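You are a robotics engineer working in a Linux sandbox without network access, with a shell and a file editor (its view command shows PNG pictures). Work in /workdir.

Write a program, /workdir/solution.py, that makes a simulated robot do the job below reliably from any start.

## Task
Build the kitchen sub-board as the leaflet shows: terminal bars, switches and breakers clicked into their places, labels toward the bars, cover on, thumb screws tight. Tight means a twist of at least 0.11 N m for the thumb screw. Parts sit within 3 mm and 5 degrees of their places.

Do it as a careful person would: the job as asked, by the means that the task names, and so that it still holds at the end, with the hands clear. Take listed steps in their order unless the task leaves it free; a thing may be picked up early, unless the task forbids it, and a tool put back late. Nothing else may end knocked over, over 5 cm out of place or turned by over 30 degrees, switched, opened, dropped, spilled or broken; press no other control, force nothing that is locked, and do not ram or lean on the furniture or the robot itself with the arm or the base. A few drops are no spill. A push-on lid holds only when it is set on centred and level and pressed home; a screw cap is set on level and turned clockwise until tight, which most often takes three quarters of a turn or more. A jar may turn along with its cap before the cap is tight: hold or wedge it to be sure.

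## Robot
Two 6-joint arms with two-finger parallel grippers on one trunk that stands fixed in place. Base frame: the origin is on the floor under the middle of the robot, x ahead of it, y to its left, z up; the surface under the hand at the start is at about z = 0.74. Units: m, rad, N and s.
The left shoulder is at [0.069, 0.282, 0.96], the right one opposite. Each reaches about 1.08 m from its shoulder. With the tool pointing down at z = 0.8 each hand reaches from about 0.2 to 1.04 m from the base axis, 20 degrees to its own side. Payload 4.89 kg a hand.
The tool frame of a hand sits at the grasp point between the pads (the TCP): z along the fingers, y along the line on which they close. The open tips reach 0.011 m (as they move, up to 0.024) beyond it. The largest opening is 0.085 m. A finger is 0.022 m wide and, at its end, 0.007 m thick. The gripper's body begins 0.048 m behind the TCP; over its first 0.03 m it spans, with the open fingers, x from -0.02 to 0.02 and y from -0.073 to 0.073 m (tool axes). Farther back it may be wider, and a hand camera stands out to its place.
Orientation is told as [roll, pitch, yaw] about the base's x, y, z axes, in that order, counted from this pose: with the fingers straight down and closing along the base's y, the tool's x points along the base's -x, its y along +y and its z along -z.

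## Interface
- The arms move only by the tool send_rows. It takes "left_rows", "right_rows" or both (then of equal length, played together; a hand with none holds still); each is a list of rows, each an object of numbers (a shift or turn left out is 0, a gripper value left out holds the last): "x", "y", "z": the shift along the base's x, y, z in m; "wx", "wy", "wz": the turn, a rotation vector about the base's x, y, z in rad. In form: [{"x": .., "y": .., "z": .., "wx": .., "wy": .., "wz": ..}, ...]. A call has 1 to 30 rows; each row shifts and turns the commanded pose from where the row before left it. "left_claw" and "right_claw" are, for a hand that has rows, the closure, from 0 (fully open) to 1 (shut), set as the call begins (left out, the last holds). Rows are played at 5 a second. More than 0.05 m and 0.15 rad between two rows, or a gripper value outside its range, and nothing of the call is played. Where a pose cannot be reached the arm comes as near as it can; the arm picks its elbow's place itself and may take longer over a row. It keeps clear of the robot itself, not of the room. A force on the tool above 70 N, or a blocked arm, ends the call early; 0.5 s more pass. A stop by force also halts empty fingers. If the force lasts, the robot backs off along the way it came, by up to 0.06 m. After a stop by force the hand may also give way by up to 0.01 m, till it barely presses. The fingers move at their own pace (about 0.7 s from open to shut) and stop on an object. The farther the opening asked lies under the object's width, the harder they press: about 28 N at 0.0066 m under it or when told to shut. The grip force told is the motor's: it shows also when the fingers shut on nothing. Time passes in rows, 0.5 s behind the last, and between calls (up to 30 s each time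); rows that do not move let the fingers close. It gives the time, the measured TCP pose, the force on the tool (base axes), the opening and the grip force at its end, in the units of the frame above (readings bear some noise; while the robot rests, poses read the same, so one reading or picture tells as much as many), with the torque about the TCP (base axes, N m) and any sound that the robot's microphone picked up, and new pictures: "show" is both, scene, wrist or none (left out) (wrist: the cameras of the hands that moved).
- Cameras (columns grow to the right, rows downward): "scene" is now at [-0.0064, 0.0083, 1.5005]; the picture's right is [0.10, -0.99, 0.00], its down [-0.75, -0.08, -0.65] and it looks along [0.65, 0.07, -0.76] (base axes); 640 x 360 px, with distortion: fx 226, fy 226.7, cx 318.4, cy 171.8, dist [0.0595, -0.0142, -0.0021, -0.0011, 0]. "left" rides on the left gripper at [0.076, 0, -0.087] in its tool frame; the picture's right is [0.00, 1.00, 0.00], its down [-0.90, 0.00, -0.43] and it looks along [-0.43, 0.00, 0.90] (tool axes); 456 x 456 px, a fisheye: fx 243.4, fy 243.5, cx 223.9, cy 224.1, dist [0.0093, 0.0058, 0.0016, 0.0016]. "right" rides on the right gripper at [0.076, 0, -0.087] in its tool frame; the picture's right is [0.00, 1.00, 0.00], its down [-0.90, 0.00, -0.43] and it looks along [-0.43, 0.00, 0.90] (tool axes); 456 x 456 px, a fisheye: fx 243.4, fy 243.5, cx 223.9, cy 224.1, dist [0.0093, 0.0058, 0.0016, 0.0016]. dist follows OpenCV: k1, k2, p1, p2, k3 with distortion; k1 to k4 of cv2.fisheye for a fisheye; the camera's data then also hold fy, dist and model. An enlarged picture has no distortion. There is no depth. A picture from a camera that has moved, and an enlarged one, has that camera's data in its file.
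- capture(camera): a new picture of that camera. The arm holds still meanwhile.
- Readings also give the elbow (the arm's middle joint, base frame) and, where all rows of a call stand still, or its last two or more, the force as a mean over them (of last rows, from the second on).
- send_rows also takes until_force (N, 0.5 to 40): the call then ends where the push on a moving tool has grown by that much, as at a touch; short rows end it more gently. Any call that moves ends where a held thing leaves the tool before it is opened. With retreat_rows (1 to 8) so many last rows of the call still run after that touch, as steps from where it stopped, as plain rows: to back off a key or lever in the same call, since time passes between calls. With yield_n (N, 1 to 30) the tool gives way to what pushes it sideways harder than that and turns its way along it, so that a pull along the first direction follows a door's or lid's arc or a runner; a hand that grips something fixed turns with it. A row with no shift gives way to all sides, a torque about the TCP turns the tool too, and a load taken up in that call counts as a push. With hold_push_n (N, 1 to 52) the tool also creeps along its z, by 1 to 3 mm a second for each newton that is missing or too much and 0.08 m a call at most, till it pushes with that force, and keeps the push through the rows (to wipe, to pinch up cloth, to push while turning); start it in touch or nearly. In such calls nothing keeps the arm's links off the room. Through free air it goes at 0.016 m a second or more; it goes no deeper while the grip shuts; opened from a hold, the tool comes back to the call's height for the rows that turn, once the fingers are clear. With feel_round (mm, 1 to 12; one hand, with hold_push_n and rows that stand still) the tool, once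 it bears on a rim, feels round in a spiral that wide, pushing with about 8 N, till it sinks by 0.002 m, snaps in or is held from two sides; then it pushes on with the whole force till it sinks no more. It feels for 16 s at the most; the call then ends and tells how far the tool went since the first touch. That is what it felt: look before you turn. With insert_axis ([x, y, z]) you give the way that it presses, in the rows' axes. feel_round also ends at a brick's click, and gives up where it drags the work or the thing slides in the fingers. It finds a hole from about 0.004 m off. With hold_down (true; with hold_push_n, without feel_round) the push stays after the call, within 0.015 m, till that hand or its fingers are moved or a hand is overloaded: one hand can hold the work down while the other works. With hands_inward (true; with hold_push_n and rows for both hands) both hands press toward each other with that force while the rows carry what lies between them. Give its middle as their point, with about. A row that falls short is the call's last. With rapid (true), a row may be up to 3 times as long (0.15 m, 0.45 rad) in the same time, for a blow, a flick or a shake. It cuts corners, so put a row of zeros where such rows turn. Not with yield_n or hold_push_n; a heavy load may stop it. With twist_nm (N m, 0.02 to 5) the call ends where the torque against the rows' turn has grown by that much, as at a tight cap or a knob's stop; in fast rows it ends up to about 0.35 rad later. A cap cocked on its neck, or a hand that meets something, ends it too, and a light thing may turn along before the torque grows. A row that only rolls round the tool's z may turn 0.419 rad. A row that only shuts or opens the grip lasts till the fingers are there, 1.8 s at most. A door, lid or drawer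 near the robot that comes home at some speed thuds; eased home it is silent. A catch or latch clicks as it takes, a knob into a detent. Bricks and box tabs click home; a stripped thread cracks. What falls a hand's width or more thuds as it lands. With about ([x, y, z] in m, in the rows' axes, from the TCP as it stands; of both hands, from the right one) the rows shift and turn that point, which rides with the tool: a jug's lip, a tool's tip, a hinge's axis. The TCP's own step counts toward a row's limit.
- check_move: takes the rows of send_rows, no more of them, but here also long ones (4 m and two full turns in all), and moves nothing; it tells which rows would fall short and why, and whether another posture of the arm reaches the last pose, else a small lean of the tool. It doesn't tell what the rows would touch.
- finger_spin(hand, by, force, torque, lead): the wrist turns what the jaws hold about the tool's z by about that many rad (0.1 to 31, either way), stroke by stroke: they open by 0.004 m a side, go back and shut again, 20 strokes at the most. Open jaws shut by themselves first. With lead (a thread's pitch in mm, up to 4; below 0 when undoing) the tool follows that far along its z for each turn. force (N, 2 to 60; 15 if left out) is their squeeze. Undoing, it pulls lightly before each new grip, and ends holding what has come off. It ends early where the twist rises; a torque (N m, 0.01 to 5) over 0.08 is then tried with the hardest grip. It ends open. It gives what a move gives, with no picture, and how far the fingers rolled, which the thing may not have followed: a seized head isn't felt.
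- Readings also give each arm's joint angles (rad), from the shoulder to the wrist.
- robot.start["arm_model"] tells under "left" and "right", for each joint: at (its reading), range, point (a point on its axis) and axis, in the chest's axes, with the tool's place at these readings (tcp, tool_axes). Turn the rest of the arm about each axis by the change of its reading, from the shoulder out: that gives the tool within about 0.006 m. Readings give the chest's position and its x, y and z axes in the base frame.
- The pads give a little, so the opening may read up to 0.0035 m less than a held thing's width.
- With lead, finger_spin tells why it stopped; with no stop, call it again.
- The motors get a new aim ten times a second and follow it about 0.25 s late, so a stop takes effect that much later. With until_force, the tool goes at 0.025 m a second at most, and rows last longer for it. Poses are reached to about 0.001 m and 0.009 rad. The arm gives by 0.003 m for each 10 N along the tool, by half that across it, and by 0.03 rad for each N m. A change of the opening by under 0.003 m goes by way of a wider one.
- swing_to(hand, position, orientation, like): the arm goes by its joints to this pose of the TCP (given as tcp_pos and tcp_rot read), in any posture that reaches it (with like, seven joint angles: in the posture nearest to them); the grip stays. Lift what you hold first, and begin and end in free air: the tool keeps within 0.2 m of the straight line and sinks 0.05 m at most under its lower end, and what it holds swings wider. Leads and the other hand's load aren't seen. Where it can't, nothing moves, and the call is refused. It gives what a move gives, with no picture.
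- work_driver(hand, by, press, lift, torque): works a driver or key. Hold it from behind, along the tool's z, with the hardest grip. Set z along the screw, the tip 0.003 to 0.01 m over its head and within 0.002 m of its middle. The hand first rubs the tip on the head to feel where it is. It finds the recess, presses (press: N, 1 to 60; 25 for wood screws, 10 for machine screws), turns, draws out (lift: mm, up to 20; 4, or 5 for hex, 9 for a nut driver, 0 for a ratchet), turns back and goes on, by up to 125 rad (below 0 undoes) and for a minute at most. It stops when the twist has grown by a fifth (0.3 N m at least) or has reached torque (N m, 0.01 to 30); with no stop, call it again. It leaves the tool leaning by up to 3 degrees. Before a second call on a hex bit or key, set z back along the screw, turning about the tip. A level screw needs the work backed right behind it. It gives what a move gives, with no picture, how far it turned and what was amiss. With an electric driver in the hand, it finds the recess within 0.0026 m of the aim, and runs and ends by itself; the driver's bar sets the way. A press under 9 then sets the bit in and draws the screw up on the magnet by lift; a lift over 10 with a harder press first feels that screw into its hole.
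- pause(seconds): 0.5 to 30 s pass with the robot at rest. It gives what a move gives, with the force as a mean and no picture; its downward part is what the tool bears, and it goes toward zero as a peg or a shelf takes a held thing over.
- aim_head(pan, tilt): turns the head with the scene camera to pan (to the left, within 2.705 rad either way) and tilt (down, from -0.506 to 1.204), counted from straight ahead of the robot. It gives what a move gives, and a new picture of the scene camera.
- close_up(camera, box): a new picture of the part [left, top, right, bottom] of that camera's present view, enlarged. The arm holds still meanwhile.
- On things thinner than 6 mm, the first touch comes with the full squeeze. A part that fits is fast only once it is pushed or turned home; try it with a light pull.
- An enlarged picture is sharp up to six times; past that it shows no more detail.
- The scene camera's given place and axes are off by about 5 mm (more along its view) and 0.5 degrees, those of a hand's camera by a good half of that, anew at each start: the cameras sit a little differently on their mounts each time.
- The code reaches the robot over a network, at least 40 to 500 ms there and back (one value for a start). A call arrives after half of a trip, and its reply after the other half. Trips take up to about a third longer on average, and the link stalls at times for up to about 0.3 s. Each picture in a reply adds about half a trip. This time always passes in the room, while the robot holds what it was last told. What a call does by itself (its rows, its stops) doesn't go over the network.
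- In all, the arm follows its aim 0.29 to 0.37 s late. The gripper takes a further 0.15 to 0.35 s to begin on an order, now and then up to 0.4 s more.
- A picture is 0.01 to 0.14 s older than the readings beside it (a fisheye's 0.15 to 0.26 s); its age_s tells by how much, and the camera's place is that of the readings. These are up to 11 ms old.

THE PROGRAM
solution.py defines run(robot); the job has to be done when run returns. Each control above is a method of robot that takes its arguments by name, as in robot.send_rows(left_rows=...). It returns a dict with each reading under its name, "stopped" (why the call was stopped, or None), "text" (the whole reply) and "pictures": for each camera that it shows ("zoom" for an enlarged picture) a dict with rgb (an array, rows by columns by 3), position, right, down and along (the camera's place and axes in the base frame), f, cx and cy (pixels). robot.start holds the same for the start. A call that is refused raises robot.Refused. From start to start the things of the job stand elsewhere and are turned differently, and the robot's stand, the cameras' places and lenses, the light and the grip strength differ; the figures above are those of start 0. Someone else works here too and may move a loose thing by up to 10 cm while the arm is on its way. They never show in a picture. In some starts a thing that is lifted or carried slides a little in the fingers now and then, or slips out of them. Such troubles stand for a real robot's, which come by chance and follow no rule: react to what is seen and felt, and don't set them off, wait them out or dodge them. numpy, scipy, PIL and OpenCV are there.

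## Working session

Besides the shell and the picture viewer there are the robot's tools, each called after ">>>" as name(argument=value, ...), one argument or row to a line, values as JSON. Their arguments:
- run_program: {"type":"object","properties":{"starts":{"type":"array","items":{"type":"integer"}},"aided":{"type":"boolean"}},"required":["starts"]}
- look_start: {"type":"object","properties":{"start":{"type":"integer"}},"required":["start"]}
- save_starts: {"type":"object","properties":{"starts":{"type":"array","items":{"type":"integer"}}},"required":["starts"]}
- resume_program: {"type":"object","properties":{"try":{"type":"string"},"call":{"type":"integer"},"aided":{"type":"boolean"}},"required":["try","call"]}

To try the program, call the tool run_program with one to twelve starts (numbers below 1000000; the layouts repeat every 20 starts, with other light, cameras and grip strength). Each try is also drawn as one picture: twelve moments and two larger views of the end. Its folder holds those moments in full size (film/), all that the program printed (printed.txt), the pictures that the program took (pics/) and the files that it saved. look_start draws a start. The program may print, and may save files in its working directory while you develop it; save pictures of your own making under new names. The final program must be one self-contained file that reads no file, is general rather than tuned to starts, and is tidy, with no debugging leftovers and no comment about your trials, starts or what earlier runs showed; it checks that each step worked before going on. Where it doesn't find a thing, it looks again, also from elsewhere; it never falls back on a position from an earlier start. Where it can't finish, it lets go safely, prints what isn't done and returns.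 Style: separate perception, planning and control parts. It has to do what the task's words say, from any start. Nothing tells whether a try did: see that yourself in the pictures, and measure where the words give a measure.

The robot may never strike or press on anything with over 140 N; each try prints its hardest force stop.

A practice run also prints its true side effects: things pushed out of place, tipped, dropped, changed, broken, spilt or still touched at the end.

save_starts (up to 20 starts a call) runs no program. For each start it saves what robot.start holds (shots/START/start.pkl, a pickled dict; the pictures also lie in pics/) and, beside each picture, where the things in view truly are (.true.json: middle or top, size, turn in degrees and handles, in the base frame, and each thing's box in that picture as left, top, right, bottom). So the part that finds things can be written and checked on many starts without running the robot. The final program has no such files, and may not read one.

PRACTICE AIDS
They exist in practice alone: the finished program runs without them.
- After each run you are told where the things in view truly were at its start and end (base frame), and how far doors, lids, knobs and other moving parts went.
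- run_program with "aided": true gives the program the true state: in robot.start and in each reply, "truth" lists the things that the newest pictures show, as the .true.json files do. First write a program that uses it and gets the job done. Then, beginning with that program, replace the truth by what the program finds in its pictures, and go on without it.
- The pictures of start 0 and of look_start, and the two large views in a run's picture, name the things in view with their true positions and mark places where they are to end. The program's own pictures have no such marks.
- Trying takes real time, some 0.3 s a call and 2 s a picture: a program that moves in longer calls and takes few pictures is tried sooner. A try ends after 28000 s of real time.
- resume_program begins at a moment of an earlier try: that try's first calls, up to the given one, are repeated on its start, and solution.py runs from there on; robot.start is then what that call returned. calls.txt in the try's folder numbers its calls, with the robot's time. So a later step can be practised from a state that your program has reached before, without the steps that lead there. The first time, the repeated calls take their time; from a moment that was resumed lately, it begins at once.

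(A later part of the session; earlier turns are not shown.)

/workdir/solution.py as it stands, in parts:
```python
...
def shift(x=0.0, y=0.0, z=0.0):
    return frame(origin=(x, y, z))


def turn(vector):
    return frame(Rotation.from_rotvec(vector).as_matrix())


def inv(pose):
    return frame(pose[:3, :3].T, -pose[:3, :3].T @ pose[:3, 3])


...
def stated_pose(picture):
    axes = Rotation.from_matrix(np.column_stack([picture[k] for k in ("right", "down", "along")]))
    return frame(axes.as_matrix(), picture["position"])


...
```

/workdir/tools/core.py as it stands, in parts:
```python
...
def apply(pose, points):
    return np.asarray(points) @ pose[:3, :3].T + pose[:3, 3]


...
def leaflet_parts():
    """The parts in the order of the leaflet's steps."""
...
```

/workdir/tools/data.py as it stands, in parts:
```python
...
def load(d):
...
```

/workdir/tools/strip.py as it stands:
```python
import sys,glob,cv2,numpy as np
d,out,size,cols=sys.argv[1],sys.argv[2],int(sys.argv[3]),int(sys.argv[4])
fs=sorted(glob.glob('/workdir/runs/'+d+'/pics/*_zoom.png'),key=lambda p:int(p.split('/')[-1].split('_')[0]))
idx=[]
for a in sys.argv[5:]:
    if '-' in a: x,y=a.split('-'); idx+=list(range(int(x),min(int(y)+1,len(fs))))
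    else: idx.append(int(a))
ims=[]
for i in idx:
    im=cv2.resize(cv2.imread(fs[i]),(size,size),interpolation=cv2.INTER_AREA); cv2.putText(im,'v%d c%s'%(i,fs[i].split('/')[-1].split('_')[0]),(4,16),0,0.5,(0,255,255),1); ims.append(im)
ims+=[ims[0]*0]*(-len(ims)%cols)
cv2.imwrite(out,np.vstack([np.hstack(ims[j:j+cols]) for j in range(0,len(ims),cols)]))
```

View /workdir/view/s1019b.png

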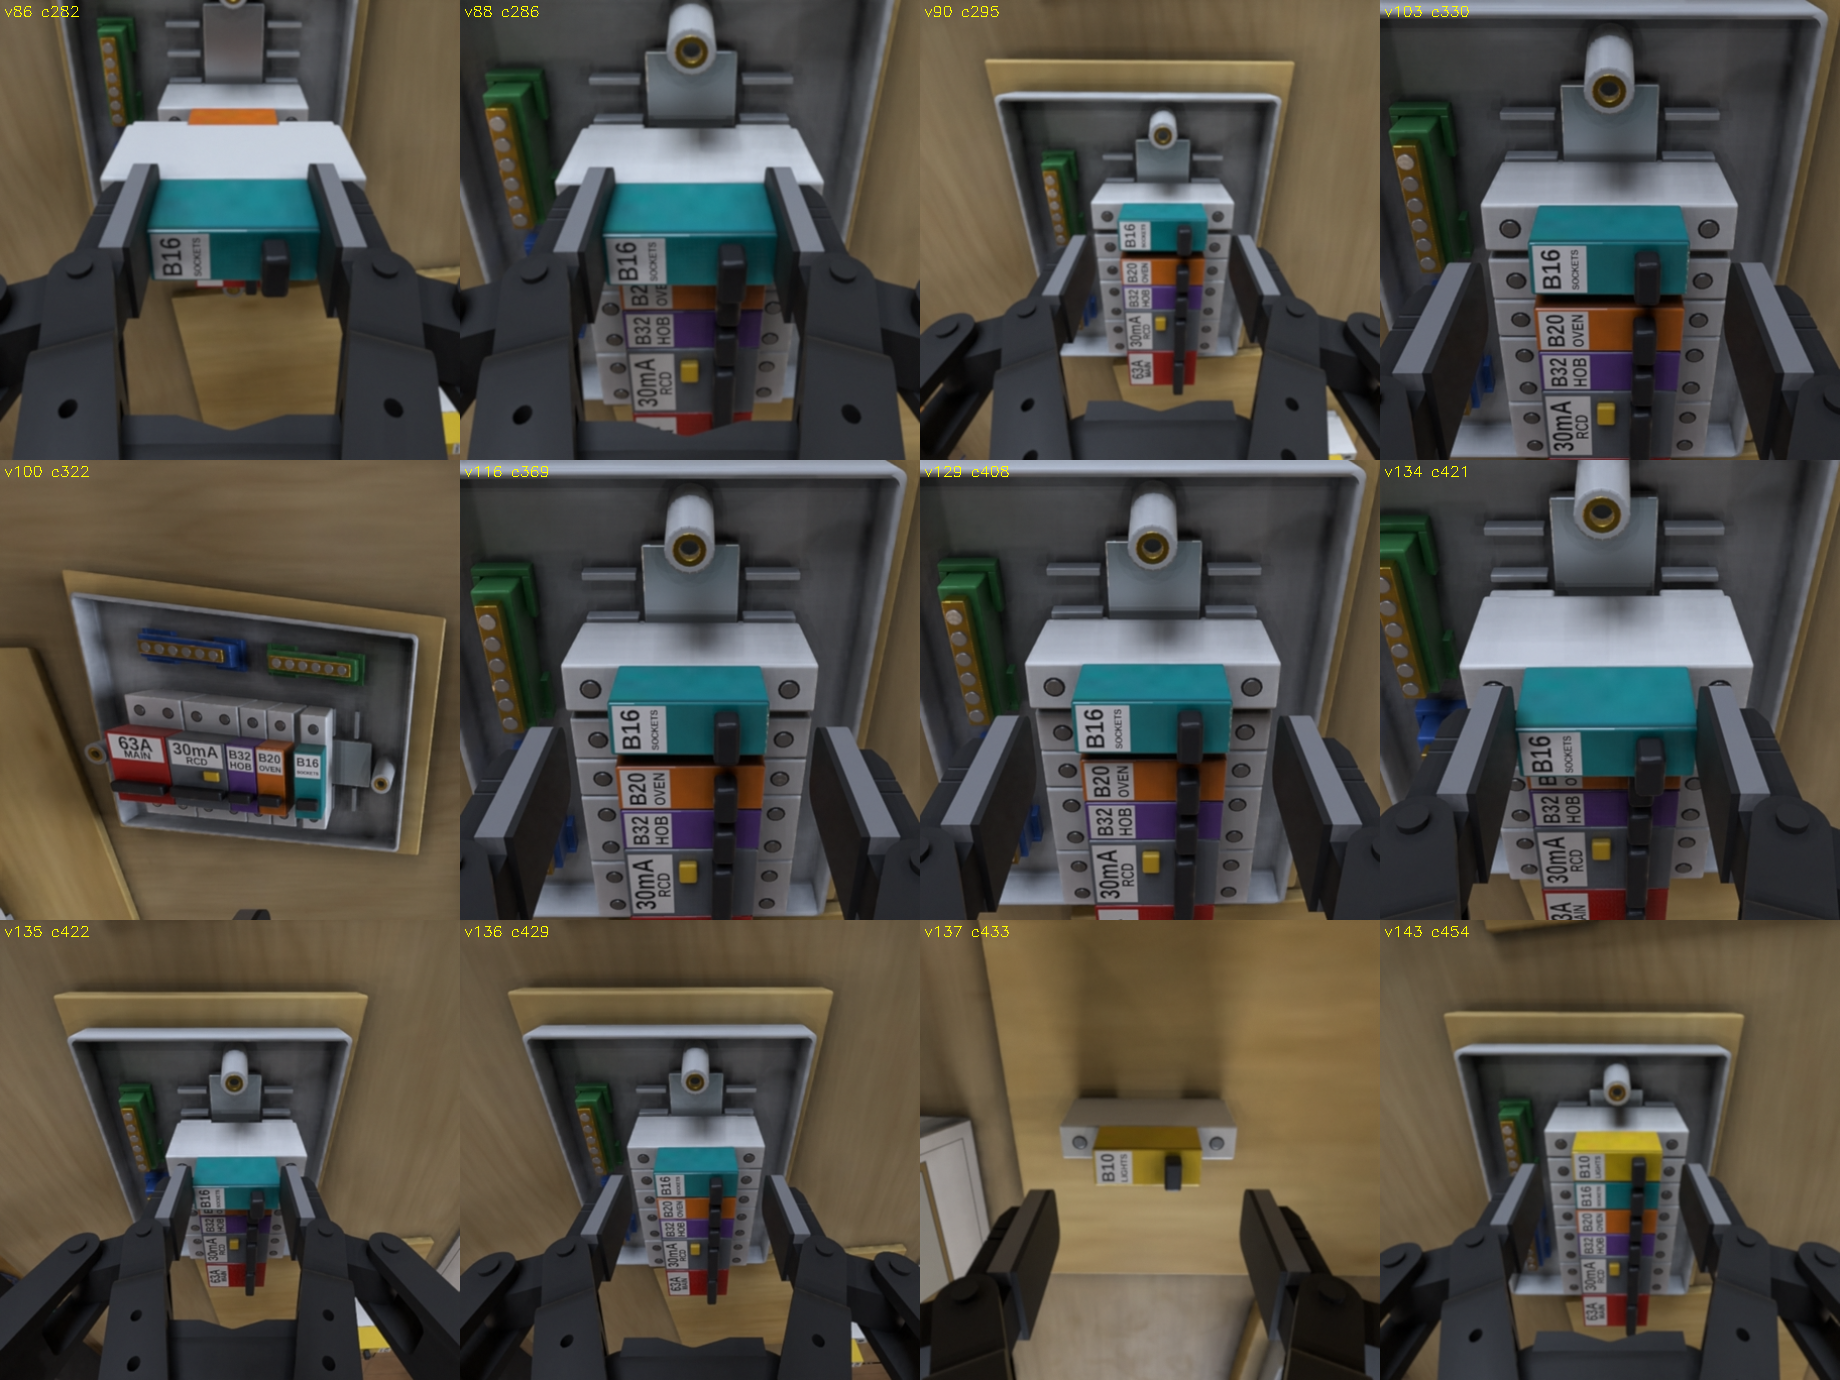

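```bash
cd /workdir && export OMP_NUM_THREADS=1 OPENBLAS_NUM_THREADS=1 && cat > tools/t23.py <<'EOF'
from data import *
import json
d='/workdir/runs/039_start1019'
fs=sorted(glob.glob(d+'/pics/*_zoom.png'),key=lambda p:int(p.split('/')[-1].split('_')[0]))
mount=pickle.load(open('/workdir/tools/mount.pkl','rb'))
B=shift(0.519,0.170,0.74)@turn(Z*np.radians(84))
for i in (71,72,74,76,78,79,81,83,85,86,88,90,103,116,129,130,132,134,136,138,139,141,143):
    j=json.load(open(fs[i][:-3]+'json')); T=inv(B)@stated_pose(j)@inv(mount)
    up=T[:3,:3].T@Z
    print(i,fs[i].split('/')[-1],np.round(T[:3,3]*1e3,1),'up in tool (deg)',np.round(np.degrees(up[:2]),2),'yaw',np.round(np.degrees(np.arctan2(T[1,1],T[0,1])),1))
EOF
PYTHONPATH=tools python tools/t23.py; grep -n "def track_held" -A32 solution.py; grep -n "def squared" -A14 solution.py;  grep -n "def is_seated" -A62 solution.py
```

```text
1085:    def track_held(self, part, view, tool):
1086-        """The same for a part between the pads, where it can only slide and turn in their plane.
1087-        A picture of a round one tells too little for that, so it is taken to slide downward."""
1088-        closing, sideways = tool[:3, 1], 0.15 if part.is_round else 1
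1089-        level = unit(np.cross(closing, Z))
1090-        axes = np.column_stack([level, closing, np.cross(level, closing)])
1091-        small = doubt((sideways, 0.5, 1), (0.008, 0.02 * sideways, 0.008), axes)
1092-        large = doubt((5 * sideways ** 2, 0.5, 5), (0.02, 0.12 * sideways, 0.01), axes)
1093-        sight = Sight(view, self.known(*self.parts, *self.boards))
1094-        fit = follow_up([sight], part.shape, part.pose, small, large)
1095-        if fit.merit > FAIR_FIT:
1096-            part.pose = fit.pose
1097-        return fit.merit > FAIR_FIT
1098-
1099-    def shows_seated(self, part, view):
1100-        """Whether the view shows a part that has just been let go in its seat. One picture tells little of
1101-        a small part's height, so the click or the hand's last height vouches for that."""
1102-        if not self.track(self.box, [view]):
1103-            return False
1104-        if part.clicked:
1105-            part.pose = self.box.pose @ self.seat_of(part, part.pose)
1106-        return self.track(part, [view], keep_height=part.clicked or part.is_round) and self.is_seated(part)
1107-
1108-    def review(self, part, views):
1109-        """Lets a fitted part count as loose again if the views show plainly that it is out of its seat."""
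1110-        self.detach(part)
1111-        sights = self.sights(views, part)
1112-        seated = fit_edges(sights, part.shape, part.pose, doubt(0.7, 0.015), reach=1.5)
1113-        if seated.seen > 0.4 and seated.merit < SURE_FIT:
1114-            other = refine(sights, part.shape, part.pose, free_doubt(part))
1115-            if other.merit > max(seated.merit + 0.1, GOOD_FIT):
1116-                part.pose = other.pose
1117-            elif seated.merit < (FAIR_FIT if part.is_round else POOR_FIT):
914:def squared(hold, planned):
915-    """A part's pose in the tool once the pads have centred it and turned its faces parallel to them."""
916-    middle = apply(inv(planned), 0.015 * Z)
917-    pose = swing(hold[:3, :3] @ planned[1, :3], Y) @ frame(hold[:3, :3])
918-    return shift(*(apply(hold, middle) * (1, 0, 1) - apply(pose, middle))) @ pose
919-
920-
921-class Scene:
922-    """What is known of the table top."""
923-
924-    def __init__(self):
925-        self.table_z, self.area = 0.74, WORK_AREA.copy()
926-        self.box = back_box()
927-        self.parts = leaflet_parts()
928-        self.stands = [leaflet_stand("leaflet stand", "paper"), leaflet_stand("other stand", "card")]
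1160:    def is_seated(self, part, above=3 * MM):
1161-        """Whether the part, as last seen, is in its seat or no more than so far above it."""
1162-        if part.pose is None:
1163-            return False
1164-        seat = self.box.pose @ self.seat_of(part, part.pose)
1165-        x, y, z = part.middle - apply(seat, part.shape.middle)
1166-        angle = angle_between(seat[:3, 2], part.pose[:3, 2]) if part.is_round else apart(seat, part.pose)[1]
1167-        lowest, highest = -4 * MM - SCREW_TRAVEL * part.is_round, above + 0.02 * part.shape.radius * (part.mouth > 0)
1168-        return np.hypot(x, y) < 3 * MM and lowest < z < highest and angle < (0.15 if part.is_round else 0.08)
1169-
1170-
1171-# ======================================================================================
1172-# Planning
1173-# ======================================================================================
1174-
1175-DOWN = frame(np.diag([-1.0, 1.0, -1.0]))    # the tool's axes with the fingers straight down
1176-CRUISE = 0.125                              # over the table, for the lowest point that travels
1177-MOST_LEAN, MOST_REGRASPS = 1.0, 2
1178-RELEASE_GAP, WIDE_GAP = 2.5 * MM, 7 * MM    # between a pad and a part
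1179-STROKE = 1.5                                # as far as the fingers can roll beside a switch
1180-MARGINS = {"finger": 1 * MM, "link": 2 * MM, "body": 6 * MM}
1181-
1182-
1183-class Setback(Exception):
1184-    """A step went otherwise than planned; it may be tried again."""
1185-
1186-
1187-def beam(start, end, half, beyond):
1188-    """A box around a link's axis: its pose and its half sides."""
1189-    pose = shift(*(start + end) / 2) @ swing(Z, unit(end - start))
1190-    return pose, (half, half, np.linalg.norm(end - start) / 2 + beyond)
1191-
1192-
1193-class Arm:
1194-    """Where an arm can put its hand, elbow up, and where its links then are."""
1195-    UPPER, FORE, INSET, WRIST, HAND = 0.425, 0.392, 0.134, 0.1, 0.242
1196-    MOST_SPAN, MOST_ROLL = 0.811, 2.85
1197-    OTHERS_ROOM = 0.29      # around the other arm's shoulder
1198-
1199-    def __init__(self, name):
1200-        self.name, self.side = name, 1 if name == "left" else -1
1201-        self.base = np.array([0.06, 0.42 * self.side, 0.96])
1202-
1203-    def _wrist(self, place, pointing):
1204-        """The wrist's centre, the normal of the arm's plane, and the direction of the link before the hand."""
1205-        centre = place - self.HAND * pointing
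1206-        x, y, _ = centre - self.base
1207-        heading = np.arctan2(y, x) + self.side * np.arcsin(min(1.0, self.INSET / np.hypot(x, y)))
1208-        across = np.array([-np.sin(heading), np.cos(heading), 0])
1209-        return centre, across, unit(np.cross(pointing, across))
1210-
1211-    def roll(self, pose):
1212-        """The last joint's angle at this pose of the tool."""
1213-        ahead = self._wrist(pose[:3, 3], pose[:3, 2])[2]
1214-        return np.arctan2(-pose[:3, 0] @ np.cross(ahead, pose[:3, 2]), -pose[:3, 0] @ ahead)
1215-
1216-    def pose_at(self, place, pointing, roll):
1217-        ahead = self._wrist(place, pointing)[2]
1218-        x = -np.cos(roll) * ahead - np.sin(roll) * np.cross(ahead, pointing)
1219-        return frame(np.column_stack([x, np.cross(pointing, x), pointing]), place)
1220-
1221-    def links(self, pose):
1222-        """The wrist and forearm as solids, or None if the pose is out of reach."""Traceback (most recent call last):
  File "/workdir/tools/t23.py", line 1, in <module>
    from data import *
  File "/workdir/tools/data.py", line 3, in <module>
    import core
  File "/workdir/tools/core.py", line 12, in <module>
    import cv2
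ModuleNotFoundError: No module named 'cv2'
```

```bash
cd /workdir && export OMP_NUM_THREADS=1 OPENBLAS_NUM_THREADS=1 && python tools/t23.py
```

```text
71 223_zoom.png [-295.4  -50.5  113.4] up in tool (deg) [-0.05 -0.14] yaw 96.5
72 231_zoom.png [ 16.5 -15.2 189.1] up in tool (deg) [-0.07 -0.11] yaw -90.3
74 235_zoom.png [ 19.3 -16.2 102.1] up in tool (deg) [-0.06 -0.09] yaw -90.2
76 242_zoom.png [ 15.  -17.  130.1] up in tool (deg) [-0.21 -0.41] yaw -90.7
78 249_zoom.png [-218.1 -181.7  115.3] up in tool (deg) [0.18 0.11] yaw 96.7
79 256_zoom.png [ 33.2 -14.4 192.3] up in tool (deg) [-0.35 -0.23] yaw -90.3
81 261_zoom.png [ 35.4 -12.9  98.6] up in tool (deg) [-0.35 -0.19] yaw -90.3
83 268_zoom.png [ 34.3 -15.9 129.8] up in tool (deg) [-0.35 -0.29] yaw -90.3
85 274_zoom.png [-360.3  -57.5  112.8] up in tool (deg) [ 0.17 -0.23] yaw 96.6
86 282_zoom.png [ 54.3 -16.6 190. ] up in tool (deg) [ 0.1  -0.18] yaw -90.6
88 286_zoom.png [ 55.6 -14.9 101.4] up in tool (deg) [-0.47  0.21] yaw -90.6
90 295_zoom.png [ 53.3 -15.8 126.5] up in tool (deg) [-0.47  0.07] yaw -90.2
103 330_zoom.png [ 60.8 -15.7 131.5] up in tool (deg) [-4.67 -0.08] yaw -90.4
116 369_zoom.png [ 60.1 -15.9 132.4] up in tool (deg) [-4.78  0.13] yaw -90.3
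129 408_zoom.png [ 62.6 -16.1 132.6] up in tool (deg) [-4.95  0.2 ] yaw -90.2
130 414_zoom.png [ 52.4 -14.2 190.8] up in tool (deg) [ 0.11 -0.1 ] yaw -90.3
132 417_zoom.png [ 60.2 -15.7 211.8] up in tool (deg) [-9.33  0.2 ] yaw -90.3
134 421_zoom.png [ 60.9 -16.3 122.9] up in tool (deg) [-9.34  0.2 ] yaw -90.3
136 429_zoom.png [ 63.8 -16.2 129.4] up in tool (deg) [-9.27  0.3 ] yaw -90.4
138 435_zoom.png [-279.1 -190.5  115.2] up in tool (deg) [0.06 0.17] yaw 96.7
139 442_zoom.png [ 67.5 -14.2 191.5] up in tool (deg) [-0.16 -0.29] yaw -89.9
141 446_zoom.png [ 71.  -14.3 101.5] up in tool (deg) [-0.74  0.1 ] yaw -90.4
143 454_zoom.png [ 69.6 -12.3 127.8] up in tool (deg) [-0.79 -0.08] yaw -90.1
```

```bash
cd /workdir && export OMP_NUM_THREADS=1 OPENBLAS_NUM_THREADS=1 && cat > tools/t24.py <<'EOF'
import numpy as np
from core import *
E={1010:"629 -65 10;630 -64 10;579 -88 10;614 -82 10;641 -77 10;658 -74 10;676 -71 10;693 -67 10;578 -18 10;661 -3 10;537 -95 0;726 -62 0",
1011:"581 -30 -90;582 -29 -90;567 24 -90;567 -11 -90;567 -38 -90;567 -56 -90;567 -74 -90;567 -92 -90;636 12 -90;636 -72 -91;567 66 0;566 -126 0",
1012:"532 173 66;531 173 66;524 118 66;538 151 66;549 176 67;556 192 66;563 209 66;571 225 66;465 156 67;499 233 66;507 79 0;584 255 0",
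1013:"552 68 179;552 67 179;606 81 179;571 82 179;544 82 179;526 82 179;508 83 179;490 83 179;594 12 -1;510 14 -1;649 80 0;457 84 0",
1014:"646 126 -88;647 125 -88;631 179 -88;632 143 -88;632 117 -88;633 99 -88;633 81 -89;634 63 -88;700 169 92;702 85 92;629 221 0;635 29 0",
1015:"608 55 -94;609 56 -94;598 111 -94;595 75 -94;594 48 -94;592 30 -94;591 12 -94;590 -5 -94;666 94 -94;660 10 -94;601 152 0;588 -39 0",
1016:"576 61 -88;576 61 -88;559 115 -88;561 79 -88;562 52 -88;563 34 -88;563 16 -88;564 -2 -88;629 105 -88;632 21 92;558 156 0;565 -35 0",
1017:"646 -4 -168;647 -5 -169;696 20 -169;661 13 -168;635 8 -168;617 4 -168;599 1 -168;582 -3 -168;698 -50 12;616 -67 12;737 29 0;549 -10 0",
1018:"514 -31 -55;515 -31 -55;472 6 -56;492 -24 -55;508 -46 -55;518 -61 -55;528 -75 -55;538 -90 -55;536 35 124;583 -34 125;448 40 0;557 -118 0",
1019:"519 170 84;518 171 84;527 115 84;531 151 84;534 178 83;536 195 84;538 213 84;540 231 84;460 134 84;469 218 84;522 73 0;543 264 0"}
keys="cover main trip hob oven socket light blue green first second".split()
P=leaflet_parts(); seat={k:next(apply(p.seat,p.shape.middle)[:2]*1e3 for p in P if k in p.name) for k in keys}
for s,t in E.items():
    A=np.array([r.split() for r in t.split(';')],float); R=turn(Z*np.radians(A[0,2]))[:2,:2]
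    d=[np.linalg.norm(R.T@(a[:2]-A[0,:2])-seat[k]) for k,a in zip(keys,A[1:])]
    ang=[abs((a[2]-A[0,2]+m/2)%m-m/2) for a,m in zip(A[1:10],[360]*7+[180]*2)]
    print(s,'worst %.1f mm (%s), %.0f deg'%(max(d),keys[int(np.argmax(d))],max(ang)))
EOF
python tools/t24.py; python tools/strip.py 039_start1018 view/s1018.png 230 8 48-79; python tools/strip.py 038_start1012 view/s1012.png 230 8 106-137; md5sum solution.py runs/039_start1019/solution.py; grep -n "open(\|imwrite\|truth\|pickle\|^import\|^from" solution.py
```

```text
1010 worst 1.4 mm (cover), 0 deg
1011 worst 1.4 mm (cover), 1 deg
1012 worst 1.4 mm (first), 1 deg
1013 worst 1.0 mm (blue), 0 deg
1014 worst 1.4 mm (cover), 1 deg
1015 worst 1.9 mm (light), 0 deg
1016 worst 1.2 mm (main), 0 deg
1017 worst 1.4 mm (cover), 1 deg
1018 worst 1.0 mm (blue), 1 deg
1019 worst 1.4 mm (cover), 1 deg
7bd8c1fb479887fc65f4d40558d2100a  solution.py
7bd8c1fb479887fc65f4d40558d2100a  runs/039_start1019/solution.py
7:import itertools
8:from collections import Counter, defaultdict
9:from dataclasses import dataclass, field
10:from functools import cached_property, lru_cache
12:import cv2
13:import numpy as np
14:from scipy import ndimage, optimize
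15:from scipy.spatial.transform import Rotation
```

View /workdir/view/s1018.png

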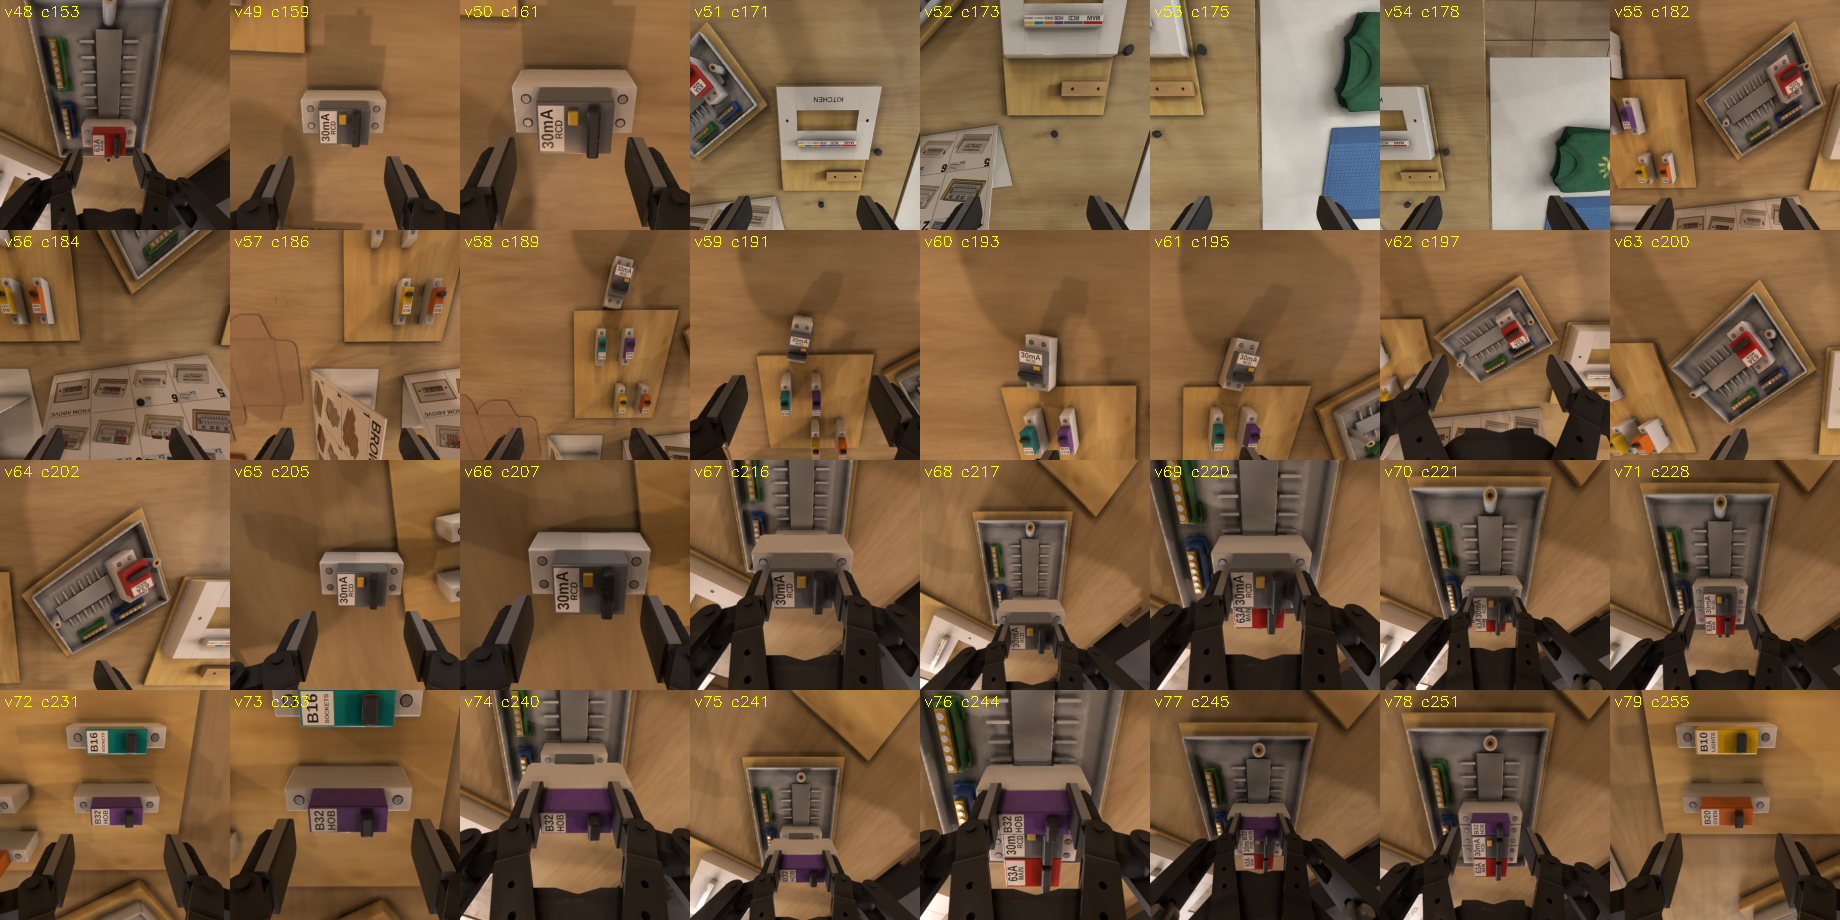

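View /workdir/view/s1012.png

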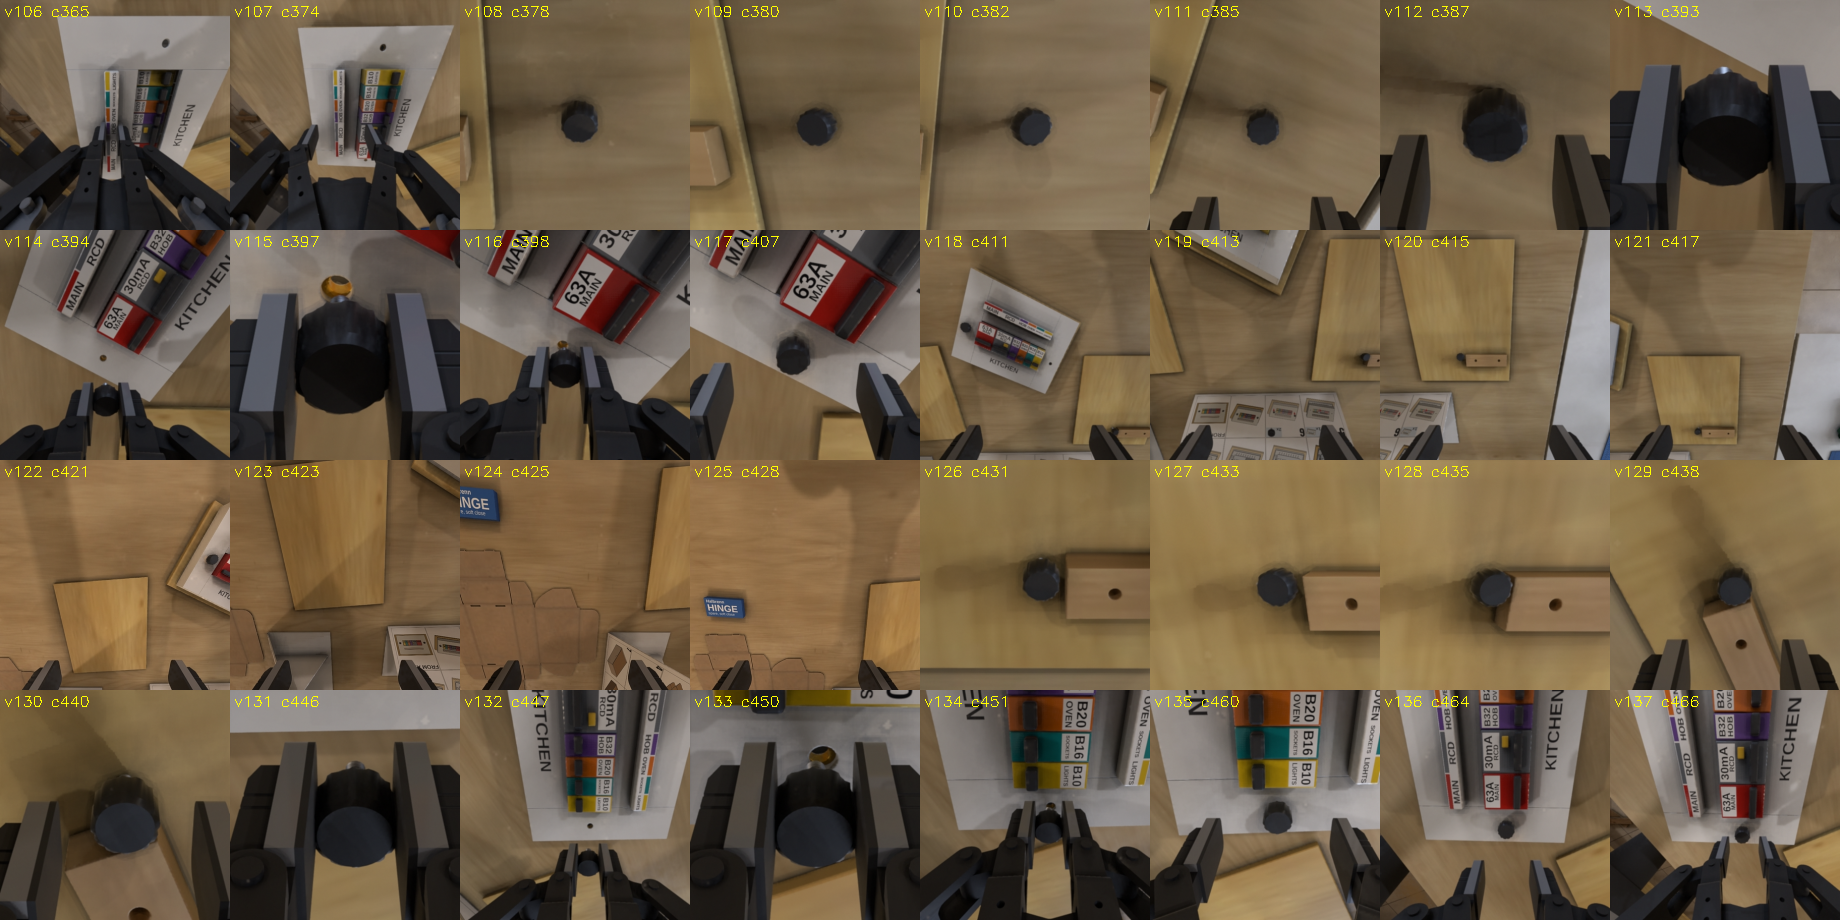

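View /workdir/view/s1001b.png

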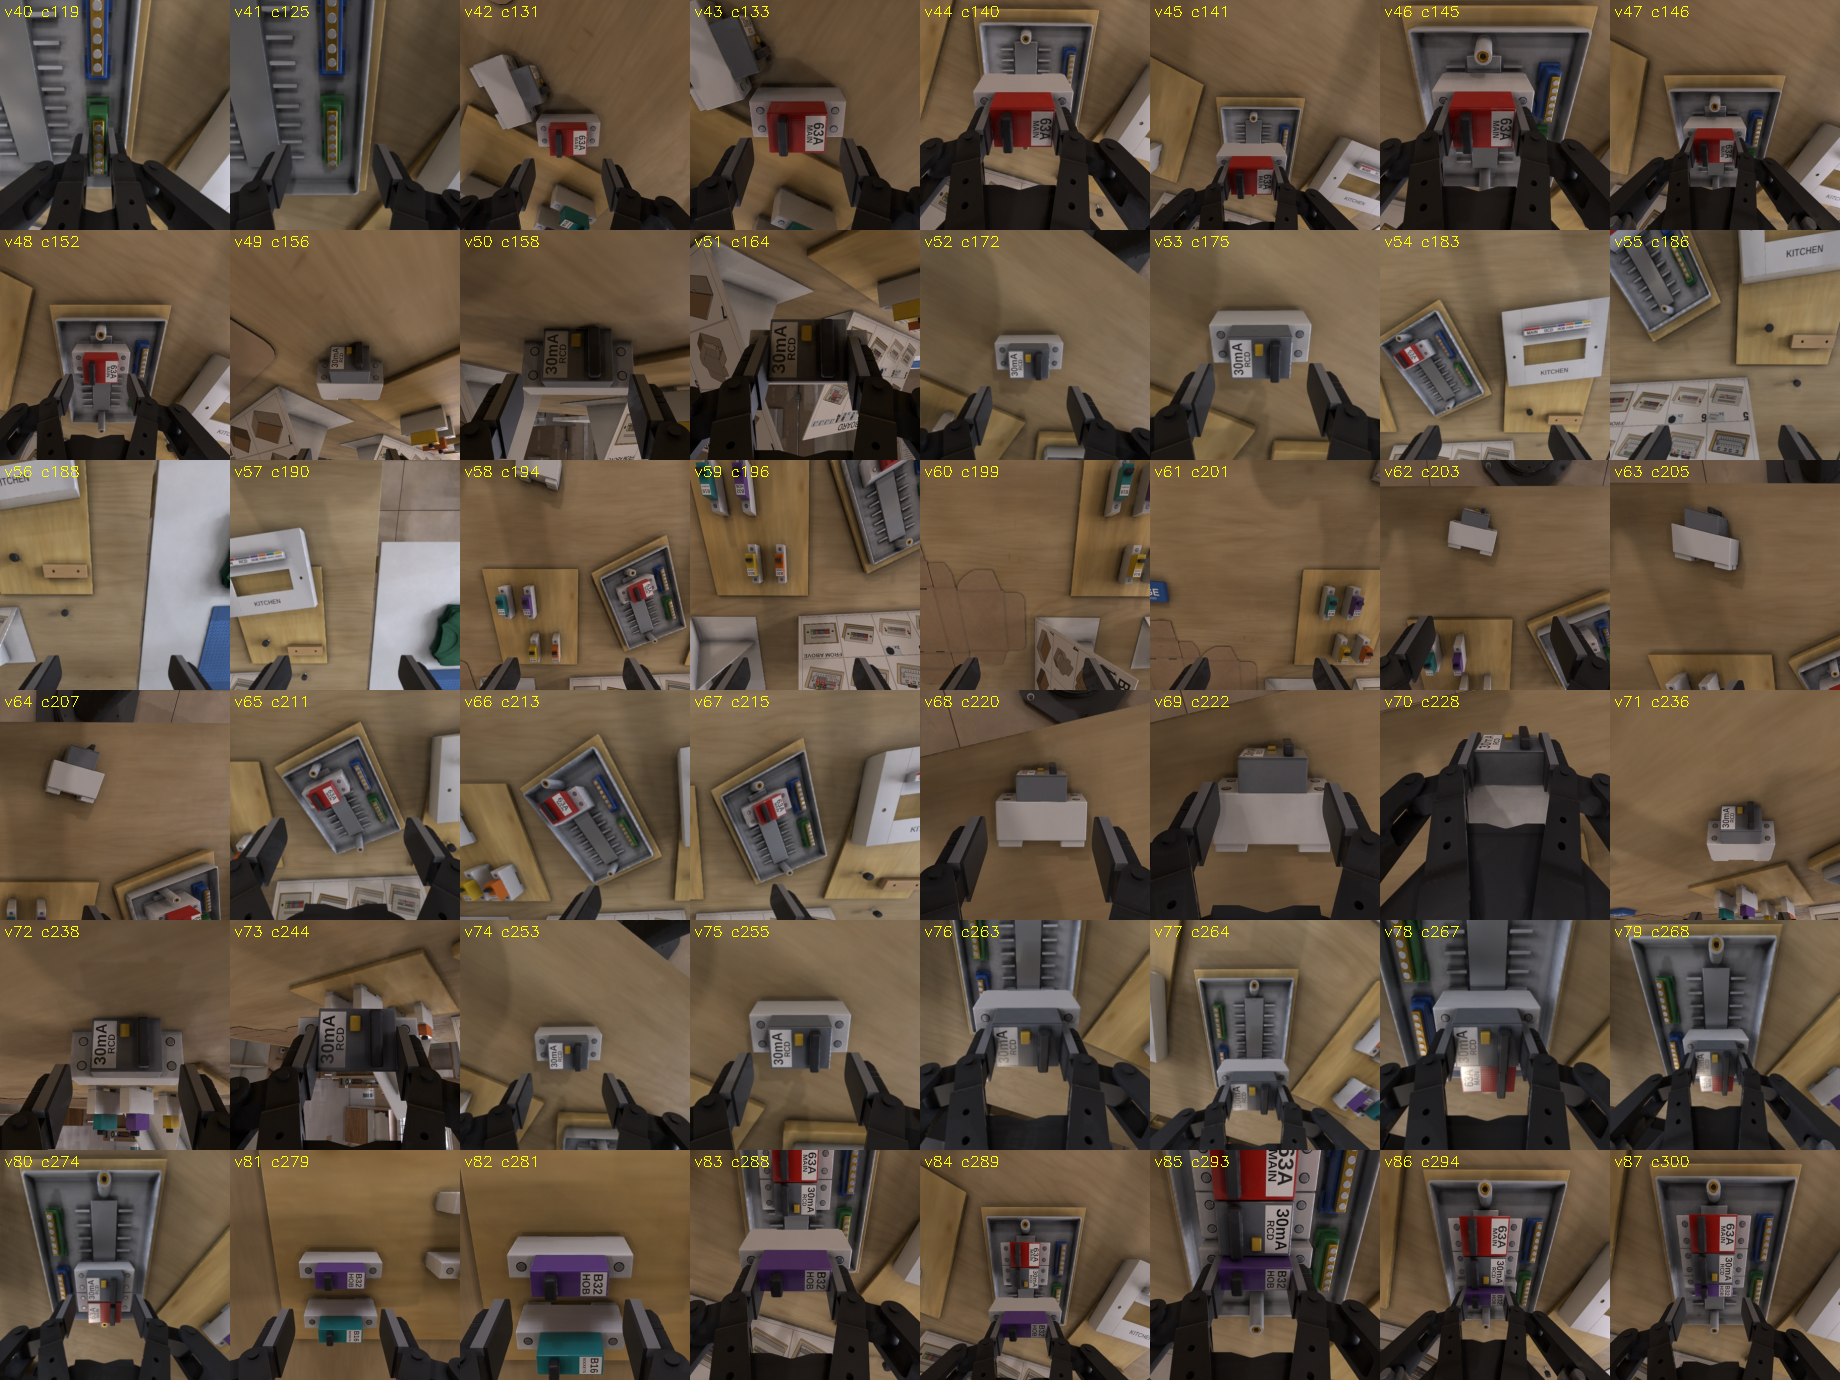

